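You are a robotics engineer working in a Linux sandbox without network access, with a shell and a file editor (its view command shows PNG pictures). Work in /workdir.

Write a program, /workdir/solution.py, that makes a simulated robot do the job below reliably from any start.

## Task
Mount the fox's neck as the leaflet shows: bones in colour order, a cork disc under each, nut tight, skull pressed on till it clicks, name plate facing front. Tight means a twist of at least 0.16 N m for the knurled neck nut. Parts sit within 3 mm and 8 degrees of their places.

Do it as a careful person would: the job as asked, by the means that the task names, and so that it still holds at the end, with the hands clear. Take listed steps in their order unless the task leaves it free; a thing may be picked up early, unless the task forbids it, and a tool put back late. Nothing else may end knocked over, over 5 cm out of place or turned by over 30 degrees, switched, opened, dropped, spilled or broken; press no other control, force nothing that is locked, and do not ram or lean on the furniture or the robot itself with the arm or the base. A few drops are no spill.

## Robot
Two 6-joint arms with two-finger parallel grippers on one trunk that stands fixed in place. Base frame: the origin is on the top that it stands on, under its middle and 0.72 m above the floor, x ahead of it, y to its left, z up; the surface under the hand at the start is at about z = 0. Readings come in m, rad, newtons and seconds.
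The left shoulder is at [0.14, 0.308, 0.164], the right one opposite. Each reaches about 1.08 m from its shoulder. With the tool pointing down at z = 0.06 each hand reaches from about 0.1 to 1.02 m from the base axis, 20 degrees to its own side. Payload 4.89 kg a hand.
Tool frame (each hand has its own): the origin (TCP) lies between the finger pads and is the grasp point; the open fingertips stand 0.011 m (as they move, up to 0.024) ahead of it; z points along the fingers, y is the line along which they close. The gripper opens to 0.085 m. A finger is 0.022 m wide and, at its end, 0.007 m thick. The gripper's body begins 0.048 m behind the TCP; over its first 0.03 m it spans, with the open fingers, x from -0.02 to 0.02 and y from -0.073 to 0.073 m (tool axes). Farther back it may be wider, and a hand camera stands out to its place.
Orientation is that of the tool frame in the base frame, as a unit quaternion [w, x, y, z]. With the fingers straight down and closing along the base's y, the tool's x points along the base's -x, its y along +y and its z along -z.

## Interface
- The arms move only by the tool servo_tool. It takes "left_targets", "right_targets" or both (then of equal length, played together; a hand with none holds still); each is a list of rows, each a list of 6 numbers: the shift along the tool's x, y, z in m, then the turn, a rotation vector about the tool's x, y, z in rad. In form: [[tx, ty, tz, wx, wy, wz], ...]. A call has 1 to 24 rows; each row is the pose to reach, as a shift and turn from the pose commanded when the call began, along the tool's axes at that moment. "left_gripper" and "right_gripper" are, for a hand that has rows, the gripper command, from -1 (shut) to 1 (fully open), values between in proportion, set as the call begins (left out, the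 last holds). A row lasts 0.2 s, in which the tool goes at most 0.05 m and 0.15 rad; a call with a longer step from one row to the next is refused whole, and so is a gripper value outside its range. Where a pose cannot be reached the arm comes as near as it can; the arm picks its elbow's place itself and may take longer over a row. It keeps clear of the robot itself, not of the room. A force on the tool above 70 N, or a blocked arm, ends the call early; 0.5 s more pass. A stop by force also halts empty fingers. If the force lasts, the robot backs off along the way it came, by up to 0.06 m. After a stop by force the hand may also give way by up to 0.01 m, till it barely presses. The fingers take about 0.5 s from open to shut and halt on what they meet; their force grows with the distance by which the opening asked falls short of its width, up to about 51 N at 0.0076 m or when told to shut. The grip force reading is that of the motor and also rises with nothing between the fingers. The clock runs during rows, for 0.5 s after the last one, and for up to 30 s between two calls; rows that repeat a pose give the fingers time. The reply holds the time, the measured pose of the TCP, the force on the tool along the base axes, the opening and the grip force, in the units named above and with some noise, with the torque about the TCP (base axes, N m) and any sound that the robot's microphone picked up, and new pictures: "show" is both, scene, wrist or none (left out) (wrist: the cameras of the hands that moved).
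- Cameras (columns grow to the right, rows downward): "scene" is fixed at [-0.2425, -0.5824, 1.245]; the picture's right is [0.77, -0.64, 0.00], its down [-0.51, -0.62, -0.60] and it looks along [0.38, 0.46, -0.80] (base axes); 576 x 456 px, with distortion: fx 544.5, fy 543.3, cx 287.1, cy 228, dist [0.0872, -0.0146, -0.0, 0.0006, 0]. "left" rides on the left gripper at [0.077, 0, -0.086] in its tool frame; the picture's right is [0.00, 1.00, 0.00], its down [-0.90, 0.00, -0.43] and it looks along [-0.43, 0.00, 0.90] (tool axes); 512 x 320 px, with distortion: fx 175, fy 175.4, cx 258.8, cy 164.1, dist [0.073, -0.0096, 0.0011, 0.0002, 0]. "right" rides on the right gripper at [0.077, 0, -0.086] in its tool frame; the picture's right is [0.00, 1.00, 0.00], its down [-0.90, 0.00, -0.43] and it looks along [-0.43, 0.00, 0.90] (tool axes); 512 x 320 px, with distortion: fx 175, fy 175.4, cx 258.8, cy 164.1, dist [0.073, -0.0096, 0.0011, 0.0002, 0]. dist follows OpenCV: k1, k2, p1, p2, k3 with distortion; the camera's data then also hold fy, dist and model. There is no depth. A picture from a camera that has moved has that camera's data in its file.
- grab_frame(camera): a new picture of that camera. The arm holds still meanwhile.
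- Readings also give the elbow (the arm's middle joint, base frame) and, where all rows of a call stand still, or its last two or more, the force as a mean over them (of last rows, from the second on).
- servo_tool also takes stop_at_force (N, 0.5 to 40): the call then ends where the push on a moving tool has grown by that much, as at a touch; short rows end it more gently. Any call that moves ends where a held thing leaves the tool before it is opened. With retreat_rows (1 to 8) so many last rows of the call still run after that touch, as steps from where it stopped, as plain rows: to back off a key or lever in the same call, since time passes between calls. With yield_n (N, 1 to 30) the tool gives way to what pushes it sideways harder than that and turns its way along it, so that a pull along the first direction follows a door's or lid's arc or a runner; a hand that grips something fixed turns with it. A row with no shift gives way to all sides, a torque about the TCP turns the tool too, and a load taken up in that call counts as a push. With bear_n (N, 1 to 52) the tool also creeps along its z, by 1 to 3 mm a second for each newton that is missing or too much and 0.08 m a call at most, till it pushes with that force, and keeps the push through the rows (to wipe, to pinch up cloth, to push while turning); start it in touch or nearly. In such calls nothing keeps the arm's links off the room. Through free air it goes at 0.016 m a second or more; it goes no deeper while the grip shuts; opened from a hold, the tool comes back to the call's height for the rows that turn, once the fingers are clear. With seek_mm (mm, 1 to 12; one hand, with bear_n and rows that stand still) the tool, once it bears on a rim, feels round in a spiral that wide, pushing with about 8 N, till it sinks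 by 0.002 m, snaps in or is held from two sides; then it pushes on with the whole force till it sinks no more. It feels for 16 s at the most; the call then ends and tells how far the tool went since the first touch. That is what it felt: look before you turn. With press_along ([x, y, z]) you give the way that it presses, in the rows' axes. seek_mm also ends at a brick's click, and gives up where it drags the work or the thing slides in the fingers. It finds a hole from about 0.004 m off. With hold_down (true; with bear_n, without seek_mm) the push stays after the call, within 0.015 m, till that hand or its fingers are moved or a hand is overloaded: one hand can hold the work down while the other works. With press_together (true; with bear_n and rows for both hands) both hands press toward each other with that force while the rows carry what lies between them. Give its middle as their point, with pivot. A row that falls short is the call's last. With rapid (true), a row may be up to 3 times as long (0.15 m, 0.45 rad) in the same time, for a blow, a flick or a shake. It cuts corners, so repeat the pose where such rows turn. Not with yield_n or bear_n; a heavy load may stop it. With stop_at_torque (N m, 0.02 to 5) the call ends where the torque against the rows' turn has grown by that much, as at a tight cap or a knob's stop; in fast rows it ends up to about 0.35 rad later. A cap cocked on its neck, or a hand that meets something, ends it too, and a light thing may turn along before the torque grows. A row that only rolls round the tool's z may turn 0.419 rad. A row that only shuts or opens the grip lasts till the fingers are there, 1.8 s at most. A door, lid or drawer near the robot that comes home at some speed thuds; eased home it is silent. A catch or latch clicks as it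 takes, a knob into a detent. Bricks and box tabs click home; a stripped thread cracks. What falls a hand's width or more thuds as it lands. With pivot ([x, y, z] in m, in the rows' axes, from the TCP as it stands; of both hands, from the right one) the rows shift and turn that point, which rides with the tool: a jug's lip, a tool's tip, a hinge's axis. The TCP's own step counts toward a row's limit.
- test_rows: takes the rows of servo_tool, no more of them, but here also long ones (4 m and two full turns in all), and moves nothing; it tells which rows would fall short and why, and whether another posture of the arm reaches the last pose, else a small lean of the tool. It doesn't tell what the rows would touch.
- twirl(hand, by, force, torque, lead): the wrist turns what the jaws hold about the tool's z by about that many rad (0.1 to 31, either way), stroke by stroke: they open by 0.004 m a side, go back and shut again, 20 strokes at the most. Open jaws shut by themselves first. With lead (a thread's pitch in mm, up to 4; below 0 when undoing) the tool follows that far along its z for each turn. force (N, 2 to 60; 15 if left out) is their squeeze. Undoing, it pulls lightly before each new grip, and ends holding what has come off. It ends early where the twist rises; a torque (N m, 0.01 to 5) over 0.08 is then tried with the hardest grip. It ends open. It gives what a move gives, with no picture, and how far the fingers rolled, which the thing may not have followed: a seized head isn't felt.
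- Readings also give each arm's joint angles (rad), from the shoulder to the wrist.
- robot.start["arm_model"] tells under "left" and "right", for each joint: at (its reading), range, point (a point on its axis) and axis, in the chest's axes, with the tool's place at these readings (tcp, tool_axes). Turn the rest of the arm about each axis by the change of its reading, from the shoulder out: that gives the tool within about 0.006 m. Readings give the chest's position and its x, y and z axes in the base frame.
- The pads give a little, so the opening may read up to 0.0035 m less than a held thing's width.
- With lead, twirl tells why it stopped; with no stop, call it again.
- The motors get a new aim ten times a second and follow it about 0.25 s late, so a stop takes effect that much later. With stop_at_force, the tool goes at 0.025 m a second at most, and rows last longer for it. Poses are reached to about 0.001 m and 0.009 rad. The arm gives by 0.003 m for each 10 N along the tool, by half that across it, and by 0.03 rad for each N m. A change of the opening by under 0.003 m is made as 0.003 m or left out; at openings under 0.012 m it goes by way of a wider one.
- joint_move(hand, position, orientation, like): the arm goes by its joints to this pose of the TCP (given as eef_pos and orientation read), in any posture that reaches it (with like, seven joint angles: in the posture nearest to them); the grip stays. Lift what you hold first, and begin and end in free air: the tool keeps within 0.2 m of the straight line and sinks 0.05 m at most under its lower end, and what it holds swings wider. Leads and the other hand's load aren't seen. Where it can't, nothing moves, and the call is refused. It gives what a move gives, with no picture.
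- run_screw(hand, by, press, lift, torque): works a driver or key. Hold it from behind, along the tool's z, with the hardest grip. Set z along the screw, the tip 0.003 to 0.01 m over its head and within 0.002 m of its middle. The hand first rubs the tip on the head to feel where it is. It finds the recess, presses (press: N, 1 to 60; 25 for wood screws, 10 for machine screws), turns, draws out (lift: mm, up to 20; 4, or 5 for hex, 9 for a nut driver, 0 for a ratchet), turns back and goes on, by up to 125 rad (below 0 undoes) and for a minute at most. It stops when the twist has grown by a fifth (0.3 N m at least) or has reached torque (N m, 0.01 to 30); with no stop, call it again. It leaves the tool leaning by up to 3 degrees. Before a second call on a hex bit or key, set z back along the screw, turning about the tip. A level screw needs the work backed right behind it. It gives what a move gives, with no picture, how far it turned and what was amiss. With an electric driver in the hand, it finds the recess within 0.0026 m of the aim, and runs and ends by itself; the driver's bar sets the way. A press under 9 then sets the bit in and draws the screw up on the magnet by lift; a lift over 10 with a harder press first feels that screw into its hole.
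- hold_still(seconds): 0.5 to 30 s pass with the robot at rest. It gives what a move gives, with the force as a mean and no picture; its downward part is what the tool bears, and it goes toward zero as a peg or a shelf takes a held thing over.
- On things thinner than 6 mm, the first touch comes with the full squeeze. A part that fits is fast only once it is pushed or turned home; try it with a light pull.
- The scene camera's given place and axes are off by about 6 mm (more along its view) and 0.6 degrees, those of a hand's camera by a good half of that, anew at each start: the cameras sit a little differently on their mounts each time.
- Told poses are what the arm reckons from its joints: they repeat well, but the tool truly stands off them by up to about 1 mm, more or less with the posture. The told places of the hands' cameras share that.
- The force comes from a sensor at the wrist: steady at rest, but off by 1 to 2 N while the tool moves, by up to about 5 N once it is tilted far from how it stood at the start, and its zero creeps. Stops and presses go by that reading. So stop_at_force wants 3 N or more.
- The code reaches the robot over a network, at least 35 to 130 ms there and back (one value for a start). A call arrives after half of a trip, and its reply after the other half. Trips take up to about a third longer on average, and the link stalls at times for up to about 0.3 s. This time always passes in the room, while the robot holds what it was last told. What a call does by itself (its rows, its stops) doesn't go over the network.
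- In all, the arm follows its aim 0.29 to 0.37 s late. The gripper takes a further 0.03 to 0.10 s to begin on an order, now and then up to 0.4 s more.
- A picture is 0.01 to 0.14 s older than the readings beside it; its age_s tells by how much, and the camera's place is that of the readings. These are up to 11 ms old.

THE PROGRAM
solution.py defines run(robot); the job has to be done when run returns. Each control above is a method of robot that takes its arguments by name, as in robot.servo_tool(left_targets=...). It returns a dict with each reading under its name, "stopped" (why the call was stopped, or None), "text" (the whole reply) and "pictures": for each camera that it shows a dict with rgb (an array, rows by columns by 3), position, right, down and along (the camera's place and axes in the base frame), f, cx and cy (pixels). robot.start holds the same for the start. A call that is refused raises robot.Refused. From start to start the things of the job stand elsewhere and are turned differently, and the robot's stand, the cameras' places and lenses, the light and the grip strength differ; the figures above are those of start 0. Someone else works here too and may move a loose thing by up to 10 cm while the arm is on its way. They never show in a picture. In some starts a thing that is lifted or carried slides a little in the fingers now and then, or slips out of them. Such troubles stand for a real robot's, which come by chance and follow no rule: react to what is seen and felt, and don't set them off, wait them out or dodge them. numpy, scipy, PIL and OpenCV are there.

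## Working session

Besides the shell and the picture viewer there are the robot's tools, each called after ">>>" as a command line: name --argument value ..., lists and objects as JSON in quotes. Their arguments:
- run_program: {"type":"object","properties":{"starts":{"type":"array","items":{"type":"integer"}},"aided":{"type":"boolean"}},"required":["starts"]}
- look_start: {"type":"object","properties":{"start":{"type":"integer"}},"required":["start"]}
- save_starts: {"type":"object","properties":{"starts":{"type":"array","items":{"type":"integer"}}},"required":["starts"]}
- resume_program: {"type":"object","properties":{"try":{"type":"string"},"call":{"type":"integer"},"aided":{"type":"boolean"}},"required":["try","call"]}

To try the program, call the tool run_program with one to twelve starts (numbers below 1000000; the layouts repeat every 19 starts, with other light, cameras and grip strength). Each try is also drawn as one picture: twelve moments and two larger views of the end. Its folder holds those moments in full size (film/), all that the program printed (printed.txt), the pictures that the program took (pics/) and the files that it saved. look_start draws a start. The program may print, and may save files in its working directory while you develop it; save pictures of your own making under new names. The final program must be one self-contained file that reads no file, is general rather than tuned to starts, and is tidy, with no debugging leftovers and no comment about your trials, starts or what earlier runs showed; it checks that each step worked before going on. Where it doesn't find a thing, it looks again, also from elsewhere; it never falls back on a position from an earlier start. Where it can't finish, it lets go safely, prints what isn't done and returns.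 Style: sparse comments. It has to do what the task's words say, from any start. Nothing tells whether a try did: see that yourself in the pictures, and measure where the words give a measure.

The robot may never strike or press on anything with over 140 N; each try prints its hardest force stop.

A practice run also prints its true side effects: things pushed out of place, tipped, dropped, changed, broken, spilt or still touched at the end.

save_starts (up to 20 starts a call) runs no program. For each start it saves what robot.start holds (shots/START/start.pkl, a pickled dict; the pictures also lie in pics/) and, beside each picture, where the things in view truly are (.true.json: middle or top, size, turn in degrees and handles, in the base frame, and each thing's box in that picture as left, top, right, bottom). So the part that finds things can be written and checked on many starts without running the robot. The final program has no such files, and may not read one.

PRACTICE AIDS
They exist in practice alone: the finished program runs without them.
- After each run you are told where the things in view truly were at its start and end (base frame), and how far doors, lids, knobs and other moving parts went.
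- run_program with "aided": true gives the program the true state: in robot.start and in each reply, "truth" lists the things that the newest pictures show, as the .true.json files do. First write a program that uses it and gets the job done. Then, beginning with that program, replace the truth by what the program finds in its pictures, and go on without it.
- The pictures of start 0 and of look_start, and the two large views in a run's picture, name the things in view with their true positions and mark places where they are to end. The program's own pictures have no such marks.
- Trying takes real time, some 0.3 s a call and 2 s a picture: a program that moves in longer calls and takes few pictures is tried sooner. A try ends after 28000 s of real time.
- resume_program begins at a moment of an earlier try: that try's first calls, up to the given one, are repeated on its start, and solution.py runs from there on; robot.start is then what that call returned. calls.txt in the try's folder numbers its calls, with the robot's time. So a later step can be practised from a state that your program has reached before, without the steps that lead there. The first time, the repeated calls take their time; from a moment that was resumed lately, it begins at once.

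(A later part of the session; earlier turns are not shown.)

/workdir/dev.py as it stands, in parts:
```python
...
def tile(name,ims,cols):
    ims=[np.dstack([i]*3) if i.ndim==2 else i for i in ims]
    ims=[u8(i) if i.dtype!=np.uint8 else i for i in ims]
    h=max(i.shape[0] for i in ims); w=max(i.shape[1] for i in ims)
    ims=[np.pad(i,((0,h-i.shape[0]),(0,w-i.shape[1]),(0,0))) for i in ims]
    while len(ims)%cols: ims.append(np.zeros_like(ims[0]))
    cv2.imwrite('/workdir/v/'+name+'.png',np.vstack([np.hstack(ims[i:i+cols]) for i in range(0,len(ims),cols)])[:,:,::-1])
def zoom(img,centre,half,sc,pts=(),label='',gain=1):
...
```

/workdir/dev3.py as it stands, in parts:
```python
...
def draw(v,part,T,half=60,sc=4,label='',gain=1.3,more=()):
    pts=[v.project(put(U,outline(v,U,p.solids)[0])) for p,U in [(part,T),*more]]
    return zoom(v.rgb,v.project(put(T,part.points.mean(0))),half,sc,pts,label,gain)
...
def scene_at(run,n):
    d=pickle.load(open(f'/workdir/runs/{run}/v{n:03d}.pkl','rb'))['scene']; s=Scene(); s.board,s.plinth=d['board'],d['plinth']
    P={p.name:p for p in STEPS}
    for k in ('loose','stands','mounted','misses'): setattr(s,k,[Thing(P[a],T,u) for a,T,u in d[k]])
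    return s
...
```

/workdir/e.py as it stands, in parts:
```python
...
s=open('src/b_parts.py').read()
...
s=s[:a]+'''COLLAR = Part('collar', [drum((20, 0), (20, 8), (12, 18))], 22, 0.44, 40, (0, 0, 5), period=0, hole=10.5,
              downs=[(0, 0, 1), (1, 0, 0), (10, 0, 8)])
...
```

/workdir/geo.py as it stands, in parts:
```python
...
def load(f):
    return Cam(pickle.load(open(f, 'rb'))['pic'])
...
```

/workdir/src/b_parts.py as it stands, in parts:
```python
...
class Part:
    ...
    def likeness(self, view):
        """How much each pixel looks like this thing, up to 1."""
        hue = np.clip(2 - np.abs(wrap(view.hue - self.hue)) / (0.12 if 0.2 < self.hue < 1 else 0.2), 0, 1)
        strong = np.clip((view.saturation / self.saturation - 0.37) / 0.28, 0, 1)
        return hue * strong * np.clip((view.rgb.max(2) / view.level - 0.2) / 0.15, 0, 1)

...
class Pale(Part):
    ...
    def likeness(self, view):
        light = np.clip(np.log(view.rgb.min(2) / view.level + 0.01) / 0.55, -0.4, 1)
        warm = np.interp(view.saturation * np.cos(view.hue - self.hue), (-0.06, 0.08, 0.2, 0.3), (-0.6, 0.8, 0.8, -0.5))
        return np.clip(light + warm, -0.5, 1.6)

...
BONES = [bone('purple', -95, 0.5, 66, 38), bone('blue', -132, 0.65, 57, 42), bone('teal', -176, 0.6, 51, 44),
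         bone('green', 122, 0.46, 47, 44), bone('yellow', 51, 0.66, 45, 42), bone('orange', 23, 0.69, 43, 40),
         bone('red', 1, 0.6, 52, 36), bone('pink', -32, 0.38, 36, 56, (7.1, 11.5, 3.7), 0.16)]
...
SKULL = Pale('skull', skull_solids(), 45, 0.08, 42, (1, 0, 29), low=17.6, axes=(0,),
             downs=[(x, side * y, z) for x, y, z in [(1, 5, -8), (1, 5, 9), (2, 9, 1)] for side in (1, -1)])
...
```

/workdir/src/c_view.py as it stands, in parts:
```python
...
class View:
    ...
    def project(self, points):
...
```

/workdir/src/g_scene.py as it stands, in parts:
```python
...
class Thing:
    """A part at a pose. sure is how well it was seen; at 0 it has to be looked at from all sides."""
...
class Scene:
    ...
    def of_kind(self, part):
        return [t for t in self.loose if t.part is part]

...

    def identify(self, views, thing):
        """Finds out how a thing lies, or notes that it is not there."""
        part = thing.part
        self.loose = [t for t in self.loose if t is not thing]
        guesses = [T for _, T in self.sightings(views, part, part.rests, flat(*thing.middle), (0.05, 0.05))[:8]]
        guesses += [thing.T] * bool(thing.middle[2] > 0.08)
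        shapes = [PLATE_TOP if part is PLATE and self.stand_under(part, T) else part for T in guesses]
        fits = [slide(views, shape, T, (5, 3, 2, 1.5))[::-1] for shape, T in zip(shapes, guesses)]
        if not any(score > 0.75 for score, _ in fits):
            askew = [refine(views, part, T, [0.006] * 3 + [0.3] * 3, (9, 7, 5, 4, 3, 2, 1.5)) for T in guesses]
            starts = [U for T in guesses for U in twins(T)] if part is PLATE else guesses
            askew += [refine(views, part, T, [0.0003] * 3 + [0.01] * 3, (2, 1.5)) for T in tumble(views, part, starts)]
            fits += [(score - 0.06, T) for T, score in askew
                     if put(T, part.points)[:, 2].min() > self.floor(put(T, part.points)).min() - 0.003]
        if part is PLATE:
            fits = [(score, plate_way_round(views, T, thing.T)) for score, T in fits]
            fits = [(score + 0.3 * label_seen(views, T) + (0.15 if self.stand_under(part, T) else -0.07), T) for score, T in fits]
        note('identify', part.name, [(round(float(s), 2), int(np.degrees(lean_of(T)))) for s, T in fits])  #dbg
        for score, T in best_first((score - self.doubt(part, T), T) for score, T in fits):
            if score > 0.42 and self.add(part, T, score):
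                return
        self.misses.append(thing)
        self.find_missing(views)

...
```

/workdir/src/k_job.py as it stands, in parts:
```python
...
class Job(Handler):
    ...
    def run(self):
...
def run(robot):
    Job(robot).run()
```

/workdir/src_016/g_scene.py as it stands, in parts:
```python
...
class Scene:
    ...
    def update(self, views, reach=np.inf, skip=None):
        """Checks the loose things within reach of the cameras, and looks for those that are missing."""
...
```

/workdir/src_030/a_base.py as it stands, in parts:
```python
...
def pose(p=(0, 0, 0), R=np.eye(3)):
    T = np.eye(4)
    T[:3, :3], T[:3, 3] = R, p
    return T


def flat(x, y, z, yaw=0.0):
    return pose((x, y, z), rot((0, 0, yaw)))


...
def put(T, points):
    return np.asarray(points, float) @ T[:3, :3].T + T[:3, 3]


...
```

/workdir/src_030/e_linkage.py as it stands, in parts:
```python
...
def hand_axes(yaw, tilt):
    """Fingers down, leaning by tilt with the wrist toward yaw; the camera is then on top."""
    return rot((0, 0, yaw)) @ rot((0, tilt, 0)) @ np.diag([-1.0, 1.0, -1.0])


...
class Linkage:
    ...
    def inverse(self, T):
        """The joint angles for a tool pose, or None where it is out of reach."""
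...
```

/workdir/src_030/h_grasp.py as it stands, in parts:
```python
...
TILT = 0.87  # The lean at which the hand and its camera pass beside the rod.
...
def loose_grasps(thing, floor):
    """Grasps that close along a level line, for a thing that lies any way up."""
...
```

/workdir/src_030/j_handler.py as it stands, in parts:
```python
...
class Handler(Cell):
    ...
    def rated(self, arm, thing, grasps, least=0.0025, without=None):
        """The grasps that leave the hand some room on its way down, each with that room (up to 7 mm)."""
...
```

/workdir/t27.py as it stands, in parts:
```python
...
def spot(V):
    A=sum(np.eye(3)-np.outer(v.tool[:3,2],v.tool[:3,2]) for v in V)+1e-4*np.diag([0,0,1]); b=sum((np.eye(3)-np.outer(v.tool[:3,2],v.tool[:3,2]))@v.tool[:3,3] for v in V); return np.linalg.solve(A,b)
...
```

>>> run_program --starts '[112,113,114,115,116,117,118,119]' --aided true

```text
start 112: the program ran to its end; ended at 1886 s after 703 calls; force stops 0; side effects: none; picture: runs/031_start112/film.png
truly, at the start (base frame, m): slate plinth middle [0.29, 0.11, 0.126], turned -90.0 degrees; wooden collar middle [0.406, 0.292, 0.018], turned -78.0 degrees; purple neck bone middle [0.367, -0.401, 0.018], turned -90.0 degrees; cork disc middle [0.22, 0.335, 0.02], turned -90.0 degrees; blue neck bone middle [0.291, -0.308, 0.018], turned -90.0 degrees; cork disc middle [0.22, 0.395, 0.02], turned -90.0 degrees; teal neck bone middle [0.443, -0.305, 0.018], turned -90.0 degrees; cork disc middle [0.28, 0.275, 0.02], turned -90.0 degrees; green neck bone middle [0.215, -0.303, 0.018], turned -90.0 degrees; cork disc middle [0.28, 0.335, 0.02], turned -90.0 degrees; yellow neck bone middle [0.356, -0.313, 0.018], turned -57.0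 degrees; cork disc middle [0.28, 0.395, 0.02], turned -90.0 degrees; orange neck bone middle [0.215, -0.389, 0.018], turned -90.0 degrees; cork disc middle [0.34, 0.275, 0.02], turned -90.0 degrees; red neck bone middle [0.215, -0.206, 0.018], turned -90.0 degrees; cork disc middle [0.34, 0.335, 0.02], turned -90.0 degrees
truly, at the end (base frame, m): slate plinth middle [0.291, 0.11, 0.126], turned -90.0 degrees; wooden collar middle [0.406, 0.292, 0.018], turned -78.0 degrees; cork disc middle [0.22, 0.275, 0.02], turned -90.0 degrees; purple neck bone middle [0.367, -0.401, 0.018], turned -90.0 degrees; cork disc middle [0.22, 0.335, 0.02], turned -90.0 degrees; blue neck bone middle [0.291, -0.308, 0.018], turned -90.0 degrees; cork disc middle [0.22, 0.395, 0.02], turned -90.0 degrees; cork disc middle [0.28, 0.275, 0.02], turned -90.0 degrees; green neck bone middle [0.215, -0.303, 0.018], turned -90.0 degrees; cork disc middle [0.28, 0.335, 0.02], turned -90.0 degrees; yellow neck bone middle [0.356, -0.313, 0.018], turned -57.0 degrees; cork disc middle [0.28, 0.395, 0.02], turned -90.0 degrees; orange neck bone middle [0.215, -0.389, 0.018], turned -90.0 degrees; cork disc middle [0.34, 0.275, 0.02], turned -90.0 degrees; red neck bone middle [0.215, -0.206, 0.018], turned -90.0 degrees; cork disc middle [0.34, 0.335, 0.02], turned -90.0 degrees

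start 113: the program ran to its end; ended at 1220 s after 491 calls; force stops 0; side effects: vixen disc7 is still touched; picture: runs/031_start113/film.png
truly, at the start (base frame, m): slate plinth middle [0.29, 0.11, 0.126], turned -90.0 degrees; wooden collar middle [0.406, 0.305, 0.018], turned -145.0 degrees; cork disc middle [0.22, 0.275, 0.02], turned -90.0 degrees; purple neck bone middle [0.367, -0.401, 0.018], turned -90.0 degrees; cork disc middle [0.22, 0.335, 0.02], turned -90.0 degrees; blue neck bone middle [0.291, -0.308, 0.018], turned -90.0 degrees; cork disc middle [0.22, 0.395, 0.02], turned -90.0 degrees; teal neck bone middle [0.443, -0.305, 0.018], turned -90.0 degrees; cork disc middle [0.28, 0.275, 0.02], turned -90.0 degrees; green neck bone middle [0.215, -0.303, 0.018], turned -90.0 degrees; cork disc middle [0.28, 0.335, 0.02], turned -90.0 degrees; yellow neck bone middle [0.367, -0.302, 0.018], turned -90.0 degrees; cork disc middle [0.28, 0.395, 0.02], turned -90.0 degrees; orange neck bone middle [0.215, -0.389, 0.018], turned -90.0 degrees; cork disc middle [0.34, 0.275, 0.02], turned -90.0 degrees; red neck bone middle [0.222, -0.18, 0.018], turned -164.0 degrees
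truly, at the end (base frame, m): slate plinth middle [0.29, 0.11, 0.126], turned -90.0 degrees; wooden collar middle [0.406, 0.305, 0.018], turned -145.0 degrees; cork disc middle [0.22, 0.275, 0.02], turned -90.0 degrees; purple neck bone middle [0.367, -0.401, 0.018], turned -90.0 degrees; cork disc middle [0.22, 0.335, 0.02], turned -90.0 degrees; blue neck bone middle [0.291, -0.308, 0.018], turned -90.0 degrees; cork disc middle [0.22, 0.395, 0.02], turned -90.0 degrees; cork disc middle [0.28, 0.275, 0.02], turned -90.0 degrees; green neck bone middle [0.215, -0.303, 0.018], turned -90.0 degrees; cork disc middle [0.28, 0.335, 0.02], turned -90.0 degrees; yellow neck bone middle [0.367, -0.302, 0.018], turned -90.0 degrees; cork disc middle [0.28, 0.395, 0.02], turned -90.0 degrees; orange neck bone middle [0.215, -0.389, 0.018], turned -90.0 degrees; cork disc middle [0.34, 0.275, 0.02], turned -90.0 degrees; red neck bone middle [0.222, -0.18, 0.018], turned -164.0 degrees; cork disc middle [0.301, 0.081, 0.28], turned -102.0 degrees

start 114: the program ran to its end; ended at 1603 s after 662 calls; force stops 0; side effects: vixen red is still touched; picture: runs/031_start114/film.png
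truly, at the start (base frame, m): slate plinth middle [0.29, 0.11, 0.126], turned -90.0 degrees; wooden collar middle [0.363, 0.394, 0.018], turned -58.0 degrees; cork disc middle [0.22, 0.275, 0.02], turned -90.0 degrees; purple neck bone middle [0.367, -0.401, 0.018], turned -90.0 degrees; cork disc middle [0.22, 0.335, 0.02], turned -90.0 degrees; blue neck bone middle [0.291, -0.308, 0.018], turned -90.0 degrees; cork disc middle [0.22, 0.395, 0.02], turned -90.0 degrees; teal neck bone middle [0.443, -0.305, 0.018], turned -90.0 degrees; cork disc middle [0.28, 0.275, 0.02], turned -90.0 degrees; green neck bone middle [0.215, -0.303, 0.018], turned -90.0 degrees; cork disc middle [0.28, 0.335, 0.02], turned -90.0 degrees; yellow neck bone middle [0.367, -0.302, 0.018], turned -90.0 degrees; cork disc middle [0.28, 0.395, 0.02], turned -90.0 degrees; orange neck bone middle [0.215, -0.389, 0.018], turned -90.0 degrees; cork disc middle [0.34, 0.275, 0.02], turned -90.0 degrees; red neck bone middle [0.215, -0.206, 0.018], turned -90.0 degrees
truly, at the end (base frame, m): slate plinth middle [0.29, 0.11, 0.126], turned -90.0 degrees; wooden collar middle [0.363, 0.394, 0.018], turned -58.0 degrees; cork disc middle [0.22, 0.275, 0.02], turned -90.0 degrees; purple neck bone middle [0.367, -0.401, 0.018], turned -90.0 degrees; cork disc middle [0.22, 0.335, 0.02], turned -90.0 degrees; blue neck bone middle [0.291, -0.308, 0.018], turned -90.0 degrees; teal neck bone middle [0.443, -0.305, 0.018], turned -90.0 degrees; cork disc middle [0.28, 0.275, 0.02], turned -90.0 degrees; green neck bone middle [0.215, -0.303, 0.018], turned -90.0 degrees; cork disc middle [0.28, 0.335, 0.02], turned -90.0 degrees; yellow neck bone middle [0.307, -0.09, 0.018], turned -60.0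 degrees; orange neck bone middle [0.414, -0.119, 0.018], turned -120.0 degrees; red neck bone middle [0.3, 0.064, 0.286], turned -90.0 degrees; cork disc middle [0.34, 0.335, 0.02], turned -90.0 degrees; pink neck bone middle [0.306, -0.4, 0.018], turned -5.0 degrees; fox name plate middle [0.397, 0.306, 0.012], turned -129.0 degrees

start 115: the program ran to its end; ended at 1397 s after 571 calls; force stops 0; side effects: none; picture: runs/031_start115/film.png
truly, at the start (base frame, m): slate plinth middle [0.29, 0.11, 0.126], turned -90.0 degrees; wooden collar middle [0.454, 0.299, 0.018], turned -108.0 degrees; cork disc middle [0.22, 0.275, 0.02], turned -90.0 degrees; purple neck bone middle [0.367, -0.401, 0.018], turned -90.0 degrees; cork disc middle [0.22, 0.335, 0.02], turned -90.0 degrees; blue neck bone middle [0.291, -0.308, 0.018], turned -90.0 degrees; cork disc middle [0.22, 0.395, 0.02], turned -90.0 degrees; teal neck bone middle [0.443, -0.305, 0.018], turned -90.0 degrees; cork disc middle [0.28, 0.275, 0.02], turned -90.0 degrees; green neck bone middle [0.215, -0.303, 0.018], turned -90.0 degrees; cork disc middle [0.28, 0.335, 0.02], turned -90.0 degrees; yellow neck bone middle [0.367, -0.302, 0.018], turned -90.0 degrees; cork disc middle [0.28, 0.395, 0.02], turned -90.0 degrees; orange neck bone middle [0.215, -0.389, 0.018], turned -90.0 degrees; cork disc middle [0.34, 0.275, 0.02], turned -90.0 degrees; red neck bone middle [0.215, -0.206, 0.018], turned -90.0 degrees
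truly, at the end (base frame, m): slate plinth middle [0.29, 0.11, 0.126], turned -90.0 degrees; wooden collar middle [0.454, 0.299, 0.018], turned -108.0 degrees; cork disc middle [0.22, 0.275, 0.02], turned -90.0 degrees; purple neck bone middle [0.321, -0.103, 0.018], turned -48.0 degrees; cork disc middle [0.22, 0.335, 0.02], turned -90.0 degrees; blue neck bone middle [0.262, -0.094, 0.037], turned 21.0 degrees; cork disc middle [0.22, 0.395, 0.02], turned -90.0 degrees; teal neck bone middle [0.416, -0.127, 0.018], turned -120.0 degrees; cork disc middle [0.28, 0.275, 0.02], turned -90.0 degrees; green neck bone middle [0.328, -0.014, 0.018], turned -105.0 degrees; cork disc middle [0.28, 0.335, 0.02], turned -90.0 degrees; yellow neck bone middle [0.367, -0.302, 0.018], turned -90.0 degrees; cork disc middle [0.28, 0.395, 0.02], turned -90.0 degrees; orange neck bone middle [0.215, -0.389, 0.018], turned -90.0 degrees; cork disc middle [0.34, 0.275, 0.02], turned -90.0 degrees; red neck bone middle [0.215, -0.206, 0.018], turned -90.0 degrees

start 116: the program ran to its end; ended at 1395 s after 552 calls; force stops 0; side effects: none; picture: runs/031_start116/film.png
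truly, at the start (base frame, m): slate plinth middle [0.29, 0.11, 0.126], turned -90.0 degrees; wooden collar middle [0.433, 0.396, 0.018], turned -109.0 degrees; cork disc middle [0.22, 0.275, 0.02], turned -90.0 degrees; purple neck bone middle [0.358, -0.38, 0.018], turned -102.0 degrees; cork disc middle [0.22, 0.335, 0.02], turned -90.0 degrees; blue neck bone middle [0.291, -0.308, 0.018], turned -90.0 degrees; cork disc middle [0.22, 0.395, 0.02], turned -90.0 degrees; teal neck bone middle [0.443, -0.305, 0.018], turned -90.0 degrees; cork disc middle [0.28, 0.275, 0.02], turned -90.0 degrees; green neck bone middle [0.215, -0.303, 0.018], turned -90.0 degrees; cork disc middle [0.28, 0.335, 0.02], turned -90.0 degrees; yellow neck bone middle [0.367, -0.302, 0.018], turned -90.0 degrees; cork disc middle [0.28, 0.395, 0.02], turned -90.0 degrees; orange neck bone middle [0.215, -0.389, 0.018], turned -90.0 degrees; cork disc middle [0.34, 0.275, 0.02], turned -90.0 degrees; red neck bone middle [0.215, -0.206, 0.018], turned -90.0 degrees
truly, at the end (base frame, m): slate plinth middle [0.29, 0.11, 0.126], turned -90.0 degrees; wooden collar middle [0.436, 0.378, 0.018], turned -41.0 degrees; cork disc middle [0.22, 0.275, 0.02], turned -90.0 degrees; purple neck bone middle [0.358, -0.38, 0.018], turned -102.0 degrees; cork disc middle [0.22, 0.335, 0.02], turned -90.0 degrees; blue neck bone middle [0.291, -0.308, 0.018], turned -90.0 degrees; cork disc middle [0.22, 0.395, 0.02], turned -90.0 degrees; teal neck bone middle [0.443, -0.305, 0.018], turned -90.0 degrees; cork disc middle [0.28, 0.275, 0.02], turned -90.0 degrees; green neck bone middle [0.215, -0.303, 0.018], turned -90.0 degrees; cork disc middle [0.28, 0.335, 0.02], turned -90.0 degrees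; yellow neck bone middle [0.367, -0.302, 0.018], turned -90.0 degrees; cork disc middle [0.28, 0.395, 0.02], turned -90.0 degrees; orange neck bone middle [0.215, -0.389, 0.018], turned -90.0 degrees; cork disc middle [0.34, 0.275, 0.02], turned -90.0 degrees; red neck bone middle [0.215, -0.206, 0.018], turned -90.0 degrees

start 117: the program ran to its end; ended at 1617 s after 380 calls; force stops 0; side effects: none; picture: runs/031_start117/film.png
truly, at the start (base frame, m): slate plinth middle [0.29, 0.11, 0.126], turned -90.0 degrees; wooden collar middle [0.399, 0.375, 0.018], turned 3.0 degrees; cork disc middle [0.22, 0.275, 0.02], turned -90.0 degrees; purple neck bone middle [0.367, -0.401, 0.018], turned -90.0 degrees; cork disc middle [0.22, 0.335, 0.02], turned -90.0 degrees; blue neck bone middle [0.291, -0.308, 0.018], turned -90.0 degrees; cork disc middle [0.22, 0.395, 0.02], turned -90.0 degrees; teal neck bone middle [0.443, -0.305, 0.018], turned -90.0 degrees; cork disc middle [0.28, 0.275, 0.02], turned -90.0 degrees; green neck bone middle [0.215, -0.303, 0.018], turned -90.0 degrees; cork disc middle [0.28, 0.335, 0.02], turned -90.0 degrees; yellow neck bone middle [0.38, -0.296, 0.018], turned 76.0 degrees; cork disc middle [0.28, 0.395, 0.02], turned -90.0 degrees; orange neck bone middle [0.215, -0.389, 0.018], turned -90.0 degrees; cork disc middle [0.34, 0.275, 0.02], turned -90.0 degrees; red neck bone middle [0.215, -0.206, 0.018], turned -90.0 degrees
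truly, at the end (base frame, m): slate plinth middle [0.29, 0.11, 0.126], turned -90.0 degrees; wooden collar middle [0.399, 0.375, 0.018], turned 3.0 degrees; cork disc middle [0.22, 0.275, 0.02], turned -90.0 degrees; purple neck bone middle [0.367, -0.401, 0.018], turned -90.0 degrees; cork disc middle [0.22, 0.335, 0.02], turned -90.0 degrees; blue neck bone middle [0.291, -0.308, 0.018], turned -90.0 degrees; cork disc middle [0.22, 0.395, 0.02], turned -90.0 degrees; teal neck bone middle [0.443, -0.305, 0.018], turned -90.0 degrees; cork disc middle [0.28, 0.275, 0.02], turned -90.0 degrees; green neck bone middle [0.215, -0.303, 0.018], turned -90.0 degrees; cork disc middle [0.28, 0.335, 0.02], turned -90.0 degrees; yellow neck bone middle [0.38, -0.296, 0.018], turned 76.0 degrees; cork disc middle [0.28, 0.395, 0.02], turned -90.0 degrees; orange neck bone middle [0.215, -0.389, 0.018], turned -90.0 degrees; cork disc middle [0.34, 0.275, 0.02], turned -90.0 degrees; red neck bone middle [0.215, -0.206, 0.018], turned -90.0 degrees

start 118: the program ran to its end; ended at 1065 s after 436 calls; force stops 0; side effects: vixen disc7 is still touched; picture: runs/031_start118/film.png
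truly, at the start (base frame, m): slate plinth middle [0.29, 0.11, 0.126], turned -90.0 degrees; wooden collar middle [0.366, 0.412, 0.018], turned -31.0 degrees; cork disc middle [0.22, 0.275, 0.02], turned -90.0 degrees; purple neck bone middle [0.395, -0.391, 0.018], turned 12.0 degrees; cork disc middle [0.22, 0.335, 0.02], turned -90.0 degrees; blue neck bone middle [0.291, -0.308, 0.018], turned -90.0 degrees; cork disc middle [0.22, 0.395, 0.02], turned -90.0 degrees; teal neck bone middle [0.443, -0.305, 0.018], turned -90.0 degrees; cork disc middle [0.28, 0.275, 0.02], turned -90.0 degrees; green neck bone middle [0.215, -0.303, 0.018], turned -90.0 degrees; cork disc middle [0.28, 0.335, 0.02], turned -90.0 degrees; yellow neck bone middle [0.365, -0.279, 0.018], turned 14.0 degrees; cork disc middle [0.28, 0.395, 0.02], turned -90.0 degrees; orange neck bone middle [0.215, -0.389, 0.018], turned -90.0 degrees; cork disc middle [0.34, 0.275, 0.02], turned -90.0 degrees; red neck bone middle [0.215, -0.206, 0.018], turned -90.0 degrees
truly, at the end (base frame, m): slate plinth middle [0.29, 0.11, 0.126], turned -90.0 degrees; wooden collar middle [0.366, 0.412, 0.018], turned -31.0 degrees; cork disc middle [0.22, 0.275, 0.02], turned -90.0 degrees; purple neck bone middle [0.395, -0.391, 0.018], turned 12.0 degrees; cork disc middle [0.22, 0.335, 0.02], turned -90.0 degrees; blue neck bone middle [0.291, -0.308, 0.018], turned -90.0 degrees; cork disc middle [0.22, 0.395, 0.02], turned -90.0 degrees; teal neck bone middle [0.443, -0.305, 0.018], turned -90.0 degrees; cork disc middle [0.28, 0.275, 0.02], turned -90.0 degrees; green neck bone middle [0.215, -0.303, 0.018], turned -90.0 degrees; cork disc middle [0.28, 0.335, 0.02], turned -90.0 degrees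; yellow neck bone middle [0.365, -0.279, 0.018], turned 14.0 degrees; cork disc middle [0.28, 0.395, 0.02], turned -90.0 degrees; orange neck bone middle [0.215, -0.389, 0.018], turned -90.0 degrees; cork disc middle [0.34, 0.275, 0.02], turned -90.0 degrees; red neck bone middle [0.215, -0.206, 0.018], turned -90.0 degrees

start 119: the program ran to its end; ended at 1553 s after 651 calls; force stops 0; side effects: none; picture: runs/031_start119/film.png
truly, at the start (base frame, m): slate plinth middle [0.29, 0.11, 0.126], turned -90.0 degrees; wooden collar middle [0.43, 0.299, 0.018], turned -73.0 degrees; cork disc middle [0.22, 0.275, 0.02], turned -90.0 degrees; purple neck bone middle [0.371, -0.417, 0.018], turned -76.0 degrees; cork disc middle [0.22, 0.335, 0.02], turned -90.0 degrees; blue neck bone middle [0.291, -0.308, 0.018], turned -90.0 degrees; cork disc middle [0.22, 0.395, 0.02], turned -90.0 degrees; teal neck bone middle [0.443, -0.305, 0.018], turned -90.0 degrees; cork disc middle [0.28, 0.275, 0.02], turned -90.0 degrees; green neck bone middle [0.215, -0.303, 0.018], turned -90.0 degrees; cork disc middle [0.28, 0.335, 0.02], turned -90.0 degrees; yellow neck bone middle [0.385, -0.305, 0.018], turned 86.0 degrees; cork disc middle [0.28, 0.395, 0.02], turned -90.0 degrees; orange neck bone middle [0.215, -0.389, 0.018], turned -90.0 degrees; cork disc middle [0.34, 0.275, 0.02], turned -90.0 degrees; red neck bone middle [0.215, -0.206, 0.018], turned -90.0 degrees
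truly, at the end (base frame, m): slate plinth middle [0.29, 0.11, 0.126], turned -90.0 degrees; wooden collar middle [0.43, 0.299, 0.018], turned -73.0 degrees; cork disc middle [0.22, 0.275, 0.02], turned -90.0 degrees; purple neck bone middle [0.371, -0.417, 0.018], turned -76.0 degrees; cork disc middle [0.22, 0.335, 0.02], turned -90.0 degrees; blue neck bone middle [0.291, -0.308, 0.018], turned -90.0 degrees; cork disc middle [0.22, 0.395, 0.02], turned -90.0 degrees; teal neck bone middle [0.443, -0.305, 0.018], turned -90.0 degrees; cork disc middle [0.28, 0.275, 0.02], turned -90.0 degrees; green neck bone middle [0.215, -0.303, 0.018], turned -90.0 degrees; cork disc middle [0.28, 0.335, 0.02], turned -90.0 degrees; yellow neck bone middle [0.35, -0.094, 0.018], turned -119.0 degrees; cork disc middle [0.28, 0.395, 0.02], turned -90.0 degrees; orange neck bone middle [0.243, -0.094, 0.018], turned -60.0 degrees; cork disc middle [0.34, 0.275, 0.02], turned -90.0 degrees; red neck bone middle [0.408, -0.038, 0.018], turned -120.0 degrees
```

```bash
cd /workdir; cat > res.sh <<'E'
#!/bin/bash
for r in runs/$1_start*; do f=$r/log.txt
echo "${r##*start} $(grep SCENARIO $f | cut -c10-): $(grep '^RESULT' $f | sed -e 's/RESULT //; s/ bone//; s/name //; s/cork //' | awk '{printf "%s%s/%s ", ($1==p?"":$1" "), $2,$3; p=$1}')"
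grep TROUBLE $f | cut -c9-75 | sort | uniq -c | sed -e 's/^ */    /'
done
E
chmod +x res.sh; ./res.sh 031 | head -70
```

```text
112 0: plate 2/432 1/139 1/132 0/1091 
    1 the name plate did not sit in the fingers as it should 
    1 the name plate lies where no hand gets at it 
    3 the name plate was not found 
113 6: nut 0/805 disc 1/46 1/102 1/108 1/46 
    4 the nut was not found 
114 1: plate 1/248 0/736 yellow 1/102 orange 2/102 red 1/240 
    3 it slipped out of the fingers 
    2 the name plate was not found 
115 4: purple 1/99 1/111 1/47 blue 1/126 0/124 teal 1/104 1/130 1/102 green 1/138 1/108 0/136 
    4 the blue bone lies where no hand gets at it 
    4 the green bone lies where no hand gets at it 
116 2: collar 0/548 plate 1/387 0/346 
    4 the collar was not found 
    3 the fingers met something on the way to the name plate 
    1 the name plate did not sit in the fingers as it should 
117 7: skull 0/1464 
    1 it slipped out of the fingers 
    1 the skull did not sit in the fingers as it should 
    3 the skull was not found 
118 3: disc 1/121 1/49 1/50 1/46 2/163 1/122 1/44 1/45 1/45 1/48 1/131 1/112 
    1 the cork disc lies where no hand gets at it 
119 5: yellow 1/96 1/145 1/118 orange 1/162 1/124 1/98 red 1/95 1/111 1/96 pink 1/99 0/222 
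    3 the fingers met something on the way to the pink bone 
    1 the pink bone lies where no hand gets at it 
```

```bash
cd /workdir && cat > ev.sh <<'E'
#!/bin/bash
# ev.sh run nth_drop lines
grep -v '^ *[0-9.]* [lr] ' runs/$1/log.txt | grep -v 'settle\|detour\|^plinth' | awk -v n=$2 '/^DROP/{k++} k>=n' | python3 -c "
import sys,re
out=[];v=[]
for l in sys.stdin:
    l=l.rstrip()
    if l.startswith('   view'): v.append(l[-3:].lstrip('0')); continue
    if l.startswith('identify'): l='id '+str(sorted(eval(l[l.index('['):]))[::-1][:2])
    if l.startswith('leads'): l=re.sub(r'array|\.\d?(?=[ ,\]])|[() ]','',l)[:75]
    out.append((('v'+v[0]+'+%d '%len(v)) if v else '')+re.sub(r' +',' ',l)[:110]); v=[]
print('\n'.join(out[:$3]))"
E
chmod +x ev.sh; ./ev.sh 031_start113 1 9; echo; ./ev.sh 031_start116 1 9; echo; ./ev.sh 031_start117 1 22; echo; ./ev.sh 031_start114 2 22
```

```text
DROP nut [349.8 66.1 189.7]
v13+3 id []
found nut [486.3 -79.5 0. ] yaw 0 lean 0 sure 0.00
v16+3 id [(0.52, 180), (0.5, 14)]
found nut [482.9 -71.5 22. ] yaw 180 lean 180 sure 0.52
lay ready nut right of 102 width 26.0
v19+1 take nut [483. -71.2 22. ] [ 0. 180. 0.] yaw -3.14 tilt 0.80
put down nut [424.5 -74.2 22.5] yaw 60 lean 89
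v20+3 id [(0.75, 92), (0.74, 90)]

DROP collar [353.3 200.5 178.1]
v13+3 id [(0.63, 162), (0.62, 163)]
found collar [389.6 209.7 29.7] yaw -154 lean 162 sure 0.63
lay ready collar left of 8 width 40.0
v16+1 take collar [389.4 209.6 29.7] [-31.7 164. -19.1] yaw 2.57 tilt -0.30
put down collar [417.2 406.1 31.2] yaw -117 lean 82
v17+3 id [(0.34, 180), (0.28, 177)]
v20+4 found collar [436.2 381.8 9. ] yaw 0 lean 0 sure 0.00
v24+3 id [(0.33, 180), (0.31, 177)]

DROP skull [356.5 123.8 217.1]
v21+3 id [(0.34, 96), (0.29, 98)]
v24+4 found skull [418.8 98.9 9. ] yaw 94 lean 0 sure 0.00
v28+3 id [(0.48, 174), (0.31, 150)]
found skull [417.1 102. 55.2] yaw 92 lean 174 sure 0.48
lay ready skull left of 48 width 43.1
v31+1 take skull [416.1 103.5 55.2] [121.1 125. -0.2] yaw -1.54 tilt 1.05
TROUBLE the skull did not sit in the fingers as it should
v32+3 id [(0.31, 0), (0.26, 150)]
v35+4 found skull [417.3 113.2 12. ] yaw 94 lean 0 sure 0.00
v39+3 id [(0.29, 0), (0.24, 3)]
v42+4 leads[0.57,[417,113,12],0,[165,-202,6],0.35,[189,-474,6],0.34,[163,-456,15]
v46+3 id [(0.23, 0), (0.22, 96)]
v49+3 id [(0.32, 150), (0.32, 32)]
v52+3 id [(0.32, 150), (0.3, 150)]
v55+4 leads[0,[143,-466,6],0.39,[239,-477,0],0.36,[326,-454,15],0.35,[399,130,12]
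v59+3 id [(0.32, 32), (0.28, 96)]
v62+2 id [(0.36, 32), (0.34, 0)]
v64+3 id [(0.31, 32), (0.27, 150)]
TROUBLE the skull was not found
v67+4 leads[0,[418,113,12],0.37,[519,408,6],0.36,[164,-464,6],0.33,[232,-458,9],0
v71+3 id [(0.3, 0), (0.26, 3)]

DROP name plate [207. 160.1 88.6]
v36+3 id [(0.57, 94), (0.56, 95)]
found name plate [205.2 161.4 18.2] yaw 55 lean 95 sure 0.57
lay ready name plate left of 29 width 56.0
v39+1 take name plate [205.3 161.4 18.2] [-91.2 -38.7 50.1] yaw -0.59 tilt 0.05
put down name plate [ 219.5 -127.7 24.8] yaw 97 lean 34
v40+3 id [(0.48, 90), (0.43, 86)]
found name plate [ 221.3 -130. 11.5] yaw 100 lean 90 sure 0.48
lay ready name plate right of 31 width 29.0
v43+1 take name plate [ 221.8 -129.7 11.5] [-64. -76.9 76.9] yaw 1.75 tilt 0.45
put down name plate [ 383.8 -149. 27.8] yaw 7 lean 30
v44+3 id [(0.42, 90), (0.42, 90)]
found name plate [ 388. -147.2 11.5] yaw 17 lean 90 sure 0.42
lay ready name plate right of 32 width 56.0
v47+1 take name plate [ 387.6 -146.2 11.5] [-89.4 -12.6 12.6] yaw -1.29 tilt -0.60
TROUBLE it slipped out of the fingers
v48+3 id [(0.47, 90), (0.47, 90)]
found name plate [ 387.1 -147.7 11.5] yaw 15 lean 90 sure 0.47
lay ready name plate right of 34 width 56.0
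v51+1 take name plate [ 387.2 -147.5 11.5] [-89.5 -11.3 11.3] yaw -1.32 tilt -0.60
put down name plate [411.5 302.5 9.6] yaw 30 lean 11
v52+3 id [(0.47, 90), (0.47, 90)]
```

```bash
cd /workdir && ./ev.sh 031_start113 1 19 | tail -10; echo; ./ev.sh 031_start114 2 32 | tail -10; cat > pic.py <<'E'
from t27 import *
def strip(run,ns,p=None,half=45,sc=1.55):
    V=[vs(run,n) for n in ns]; p=spot(V) if p is None else np.array(p)
    return [zoom(v.rgb,v.project(p),half,sc*45/half,(),f'{run[-3:]} {n}',1.5) for v,n in zip(V,ns)]
E
python3 - <<'E'
from pic import *
ims=strip('031_start116',[17,18,19],[.436,.378,.02])+strip('031_start116',[24,25,26],[.436,.378,.02])+strip('031_start117',[21,22,23],[.417,.15,.03],80)+strip('031_start117',[28,29,30],[.417,.15,.03],80)+strip('031_start117',[39,40,41],[.417,.15,.03],80)+strip('031_start114',[44,45,46])+strip('031_start114',[52,53,54])+strip('031_start113',[20,21,22])+strip('031_start113',[24,25,26])
tile('c',ims,9)
E
```

```text
found nut [426. -73.7 20.8] yaw 128 lean 93 sure 0.75
lay ready nut right of 48 width 25.8
v23+1 take nut [426.1 -73.7 20.8] [ 90.3 61.4 -92.5] yaw -2.07 tilt 0.80
put down nut [420. -82. 13.4] yaw -90 lean 0
v24+3 id [(0.38, 0), (0.34, 166)]
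v27+4 found nut [420.6 -82.1 9. ] yaw 0 lean 0 sure 0.00
v31+3 id [(0.34, 0), (0.33, 180)]
v34+4 leads[0.59,[421,-79,22],0.32,[237,109,22],0.21,[192,136,22],0.15,[247,129,4
v38+3 id [(0.36, 0), (0.35, 35)]
v41+3 id [(0.23, 180), (0.23, 90)]

found name plate [411.9 304.6 11.5] yaw 30 lean 90 sure 0.47
lay ready name plate left of 40 width 56.0
v55+1 take name plate [411.7 304.2 11.5] [-87.7 -23.6 23.6] yaw -1.04 tilt -0.30
put down name plate [457.8 322.3 9.8] yaw -150 lean 13
TROUBLE it slipped out of the fingers
v56+3 id [(0.4, 90), (0.39, 90)]
v59+4 leads[0.59,[407,296,11],0.46,[355,161,9],0,[130,-398,0],0.38,[254,116,11],0
v63+3 id [(0.4, 90), (0.39, 90)]
v66+3 id [(0.19, 90), (0.18, 90)]
v69+3 id [(0.22, 90), (0.21, 90)]
```

View /workdir/v/c.png

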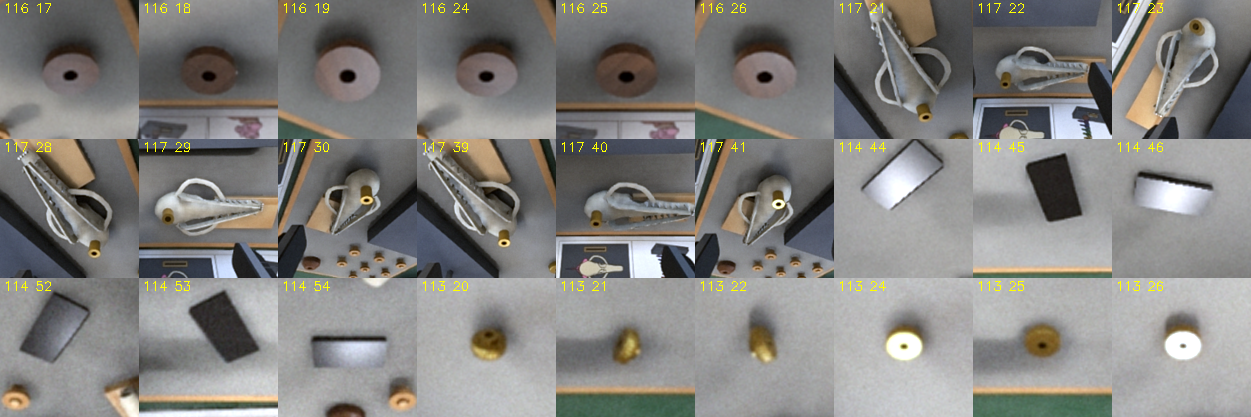

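```bash
cd /workdir && ./ev.sh 031_start115 5 5; ./ev.sh 031_start115 11 4; echo; ./ev.sh 031_start119 11 13; echo; ./ev.sh 031_start116 3 26 | grep -v '^lay\|^found'; echo; ./ev.sh 031_start112 4 14
```

```text
DROP blue bone [ 261.9 -118.3 95.1]
v50+3 id [(0.78, 91), (0.77, 91)]
found blue bone [ 260.6 -103.8 20.3] yaw 25 lean 91 sure 0.78
TROUBLE the blue bone lies where no hand gets at it
v53+3 id [(0.79, 90), (0.79, 90)]
DROP green bone [324.9 2.6 240.7]
v117+3 id [(0.7, 0), (0.68, 1)]
found green bone [331.4 -1. 9. ] yaw -104 lean 0 sure 0.70
TROUBLE the green bone lies where no hand gets at it

DROP pink bone [310.5 -5.1 240.3]
v118+3 id [(0.33, 36), (0.32, 17)]
v121+4 found pink bone [316.9 -1.7 9. ] yaw -100 lean 0 sure 0.00
v125+3 id [(0.6, 25), (0.43, 111)]
found pink bone [315.6 -0.2 17.8] yaw -104 lean 26 sure 0.48
lay ready pink bone left of 7 width 52.6
v128+1 take pink bone [315.2 0.7 17.8] [ 5.9 28.9 -102.1] yaw -1.87 tilt 1.05
TROUBLE the fingers met something on the way to the pink bone
v129+3 id [(0.73, 32), (0.71, 36)]
found pink bone [315.6 0.7 18.3] yaw -109 lean 33 sure 0.61
lay ready pink bone right of 5 width 51.9
v132+1 take pink bone [316.4 1.1 18.3] [ 12. 35.8 -100.7] yaw -1.90 tilt 0.80
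TROUBLE the fingers met something on the way to the pink bone

DROP name plate [211. 160.2 114.9]
v131+3 id [(0.35, 111), (0.35, 111)]
v134+4 leads[0.53,[495,381,0],0.47,[139,374,0],0,[169,186,11],0.39,[253,115,33],0.
v138+3 id [(0.27, 90), (0.27, 90)]
v141+3 id [(0.28, 90), (0.27, 90)]
v144+3 id [(0.41, 66), (0.41, 66)]
v147+4 leads[0.62,[145,197,2],0.57,[244,109,33],0.38,[418,4,9],0.37,[110,390,2],0.
v151+3 id [(0.46, 67), (0.46, 67)]
v154+1 take name plate [132. 173. 0.] [-65.3 19.4 -30.7] yaw -0.60 tilt 0.45
TROUBLE the name plate did not sit in the fingers as it should
v155+3 id [(0.79, 90), (0.72, 90)]
v158+1 found collar [469.3 404.4 -0. ] yaw 0 lean 0 sure 0.00
take name plate [145.9 192.2 2.5] [ 86.9 -27.7 -27.7] yaw 0.95 tilt -0.30
TROUBLE the fingers met something on the way to the name plate
v159+3 id [(0.75, 90), (0.72, 89)]
v162+1 take name plate [145.5 191.9 2.5] [ 86.9 -27.4 -27.4] yaw 0.96 tilt -0.30
TROUBLE the fingers met something on the way to the name plate
v163+3 id [(0.8, 90), (0.7, 87)]

DROP name plate [202.6 96.9 84.1]
v78+3 id [(0.69, 58), (0.68, 58)]
found name plate [203.8 91.6 16.8] yaw 90 lean 58 sure 0.69
lay ready name plate left of 26 width 56.0
v81+1 doubt name plate [203.8 91.6 16.8] 0.48
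take name plate [205.1 89.5 16.8] [45.5 45.4 81.7] yaw 0.00 tilt 0.05
put down name plate [339.4 -99.7 9.6] yaw -120 lean 10
v82+3 id [(0.37, 90), (0.32, 93)]
v85+4 leads[0,[360,-112,11],0.43,[137,400,0],0.38,[168,164,2],0.37,[355,120,9],0.
v89+3 id [(0.39, 90), (0.32, 93)]
v92+3 id [(0.18, 90), (0.17, 90)]
v95+3 id [(0.13, 0), (0.11, 4)]
v98+4 leads[0.58,[245,110,33],0.49,[360,-110,11],0.38,[355,168,9],0.32,[354,72,9]
v102+3 id [(0.45, 128), (0.18, 90)]
```

```bash
cd /workdir && python3 - <<'E'
from pic import *
ims=strip('031_start115',[50,51,52],None,60)+strip('031_start115',[117,118,119])+strip('031_start119',[129,130,131])+strip('031_start116',[144,145,146],[.145,.192,0])+strip('031_start116',[159,160,161])+strip('031_start112',[78,79,80])+strip('031_start112',[82,83,84])
tile('c',ims,9)
E
awk '/take name plate \[145.9/{f=1} f{print; if(++k>4) exit}' runs/031_start116/log.txt | cut -c1-110;  awk '/take pink bone \[316.4/{f=1} f{print; if(++k>4) exit}' runs/031_start119/log.txt | cut -c1-110; grep -h "put down name" runs/03[01]*/log.txt -A12 | grep 'put down name\|found name' | sed -e 's/\[.*lean/lean/; s/name plate//' | tr '\n' ';' | cut -c1-1500
```

```text
take name plate [145.9 192.2   2.5] [ 86.9 -27.7 -27.7] yaw 0.95 tilt -0.30
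1304.6 l 3 T [138.6 182.7  56.7] e [-0.4  0.2 -0.6] F [-1.2 -1.4  2. ] w 66.5
1306.7 l 7 T [139.  183.   29.8] e [ 0.1  0.4 -0.3] F [-0.8 -1.1  1.6] w 66.5 4
1308.0 l 5 T [138.6 183.   27.2] e [-0.3  0.4  4.9] F [-0.5 -0.3  1.8] w 66.5 4 stopped in row 4 (left hand): 
1309.7 l 5 T [128.7 168.3  84.8] e [0.1 0.2 0.3] F [-0.4 -0.7  1.1] w 66.5
take pink bone [316.4   1.1  18.3] [  12.    35.8 -100.7] yaw -1.90 tilt 0.80
1478.3 r 3 T [316.   -8.9  78.9] e [-0.1 -0.2 -0.4] F [0.1 1.3 0.8] w 61.9
1480.5 r 7 T [315.9  -8.9  52.6] e [-0.2 -0.2  0.4] F [0.1 1.2 0.6] w 61.9 4
1481.7 r 5 T [316.   -9.1  51. ] e [-0.1 -0.4  6.7] F [0.1 1.8 0.6] w 61.9 4 stopped in row 3 (right hand): th
1483.4 r 5 T [302.5 -49.3  92.7] e [ 0.1  0.2 -0.1] F [0.5 2.  0.5] w 61.9
put down  lean 69;put down  lean 0;put down  lean 46;put down  lean 0;put down  lean 11;put down  lean 0;put down  lean 0;put down  lean 0;put down  lean 10;put down  lean 27;put down  lean 0;put down  lean 0;put down  lean 34;put down  lean 30;put down  lean 11;put down  lean 13;put down  lean 107;put down  lean 0;
```

View /workdir/v/c.png

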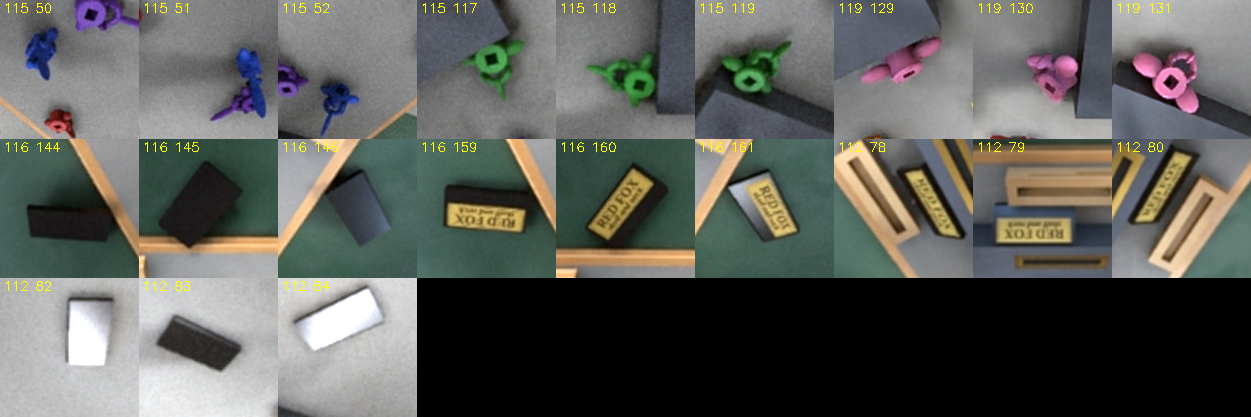

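```bash
cd /workdir && cat > off.py <<'E'
from pic import *
class R0: pass
def job_at(run,n):
    d=pickle.load(open(f'/workdir/runs/{run}/v{n:03d}.pkl','rb')); st=pickle.load(open('/workdir/shots/%d/start.pkl'%(int(run.split('start')[1])%19),'rb'))
    r=R0(); r.start=dict(st,**d['last']); J=dev.Job(r); J.scene=scene_at(run,n)
    for a in J.arms:
        x,y,yaw=(0.27,0.49,0.0) if a is J.left else (0.35,-0.36,1.2); T=pose((x,y,0.3),hand_axes(yaw,TILT)); q=a.linkage.inverse(T)
        full=np.zeros(7); full[a.linkage.real]=q
        J.reply.update({a.side+'_eef_pos':T[:3,3],a.side+'_orientation':np.roll(Rotation.from_matrix(T[:3,:3]).as_quat(),1),a.side+'_joint angles':full}); a.aim=T
    return J
def found(run,ns,part):
    J=job_at(run,ns[-1]); V=[vs(run,n) for n in ns]; s=J.scene; s.misses=[]; s.loose=[t for t in s.loose if t.part is not part]
    s.identify(V,Thing(part,flat(*spot(V)),0)); return J,s.of_kind(part)[0],V
dev.note=lambda *a:None
E
python3 - <<'E' 2>&1 | head -30
from off import *
J,t,V=found('031_start115',[50,51,52],BONES[1]); print(t.T)
G=list(loose_grasps(t,0.009)); print(len(G),[len(list(J.rated(a,t,G,-0.0015))) for a in J.arms])
J,t,V=found('031_start117',[28,29,30],SKULL); print(t.T,t.sure)
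ims=[draw(v,SKULL,t.T,110,1,'',1.4) for v in V]+[zoom(np.clip(SKULL.likeness(v)/2+.25,0,1),v.project(put(t.T,SKULL.points.mean(0))),110,1) for v in V]
tile('c',ims,6)
E
awk '/take skull \[416.1/{f=1} f{print; if(++k>5) exit}' runs/031_start117/log.txt | cut -c1-110
```

```text
[[ 0.26  0.9  -0.34  0.26]
 [ 0.13  0.32  0.94 -0.1 ]
 [ 0.96 -0.29 -0.04  0.02]
 [ 0.    0.    0.    1.  ]]
0 [0, 0]
[[-0.04  1.    0.07  0.42]
 [ 1.    0.05 -0.07  0.1 ]
 [-0.08  0.07 -0.99  0.06]
 [ 0.    0.    0.    1.  ]] 0.48009313258744507
take skull [416.1 103.5  55.2] [121.1 125.   -0.2] yaw -1.54 tilt 1.05
 283.6 l 3 T [418.2 100.3  71.7] e [-0.  -0.4 -0. ] F [-0.1 -1.7  0.2] w 69.3
 285.7 l 7 T [418.1 100.5  44.6] e [-0.1 -0.  -0.1] F [-1.  -1.6 -0.2] w 69.3 4
 287.5 l 5 T [418.  100.4  36.7] e [-0.2 -0.1 -0. ] F [-0.9 -1.4  0.9] w 69.3 4
 289.1 l 3 T [418.5  99.   38.6] e [ 0.3 -1.5  1.9] F [ 0.  -4.2  5.2] w 37.6
 291.7 l 3 T [418.4  98.6  39. ] e [ 0.2 -1.9  2.3] F [-0.6 -1.6  0.1] w 69.9
```

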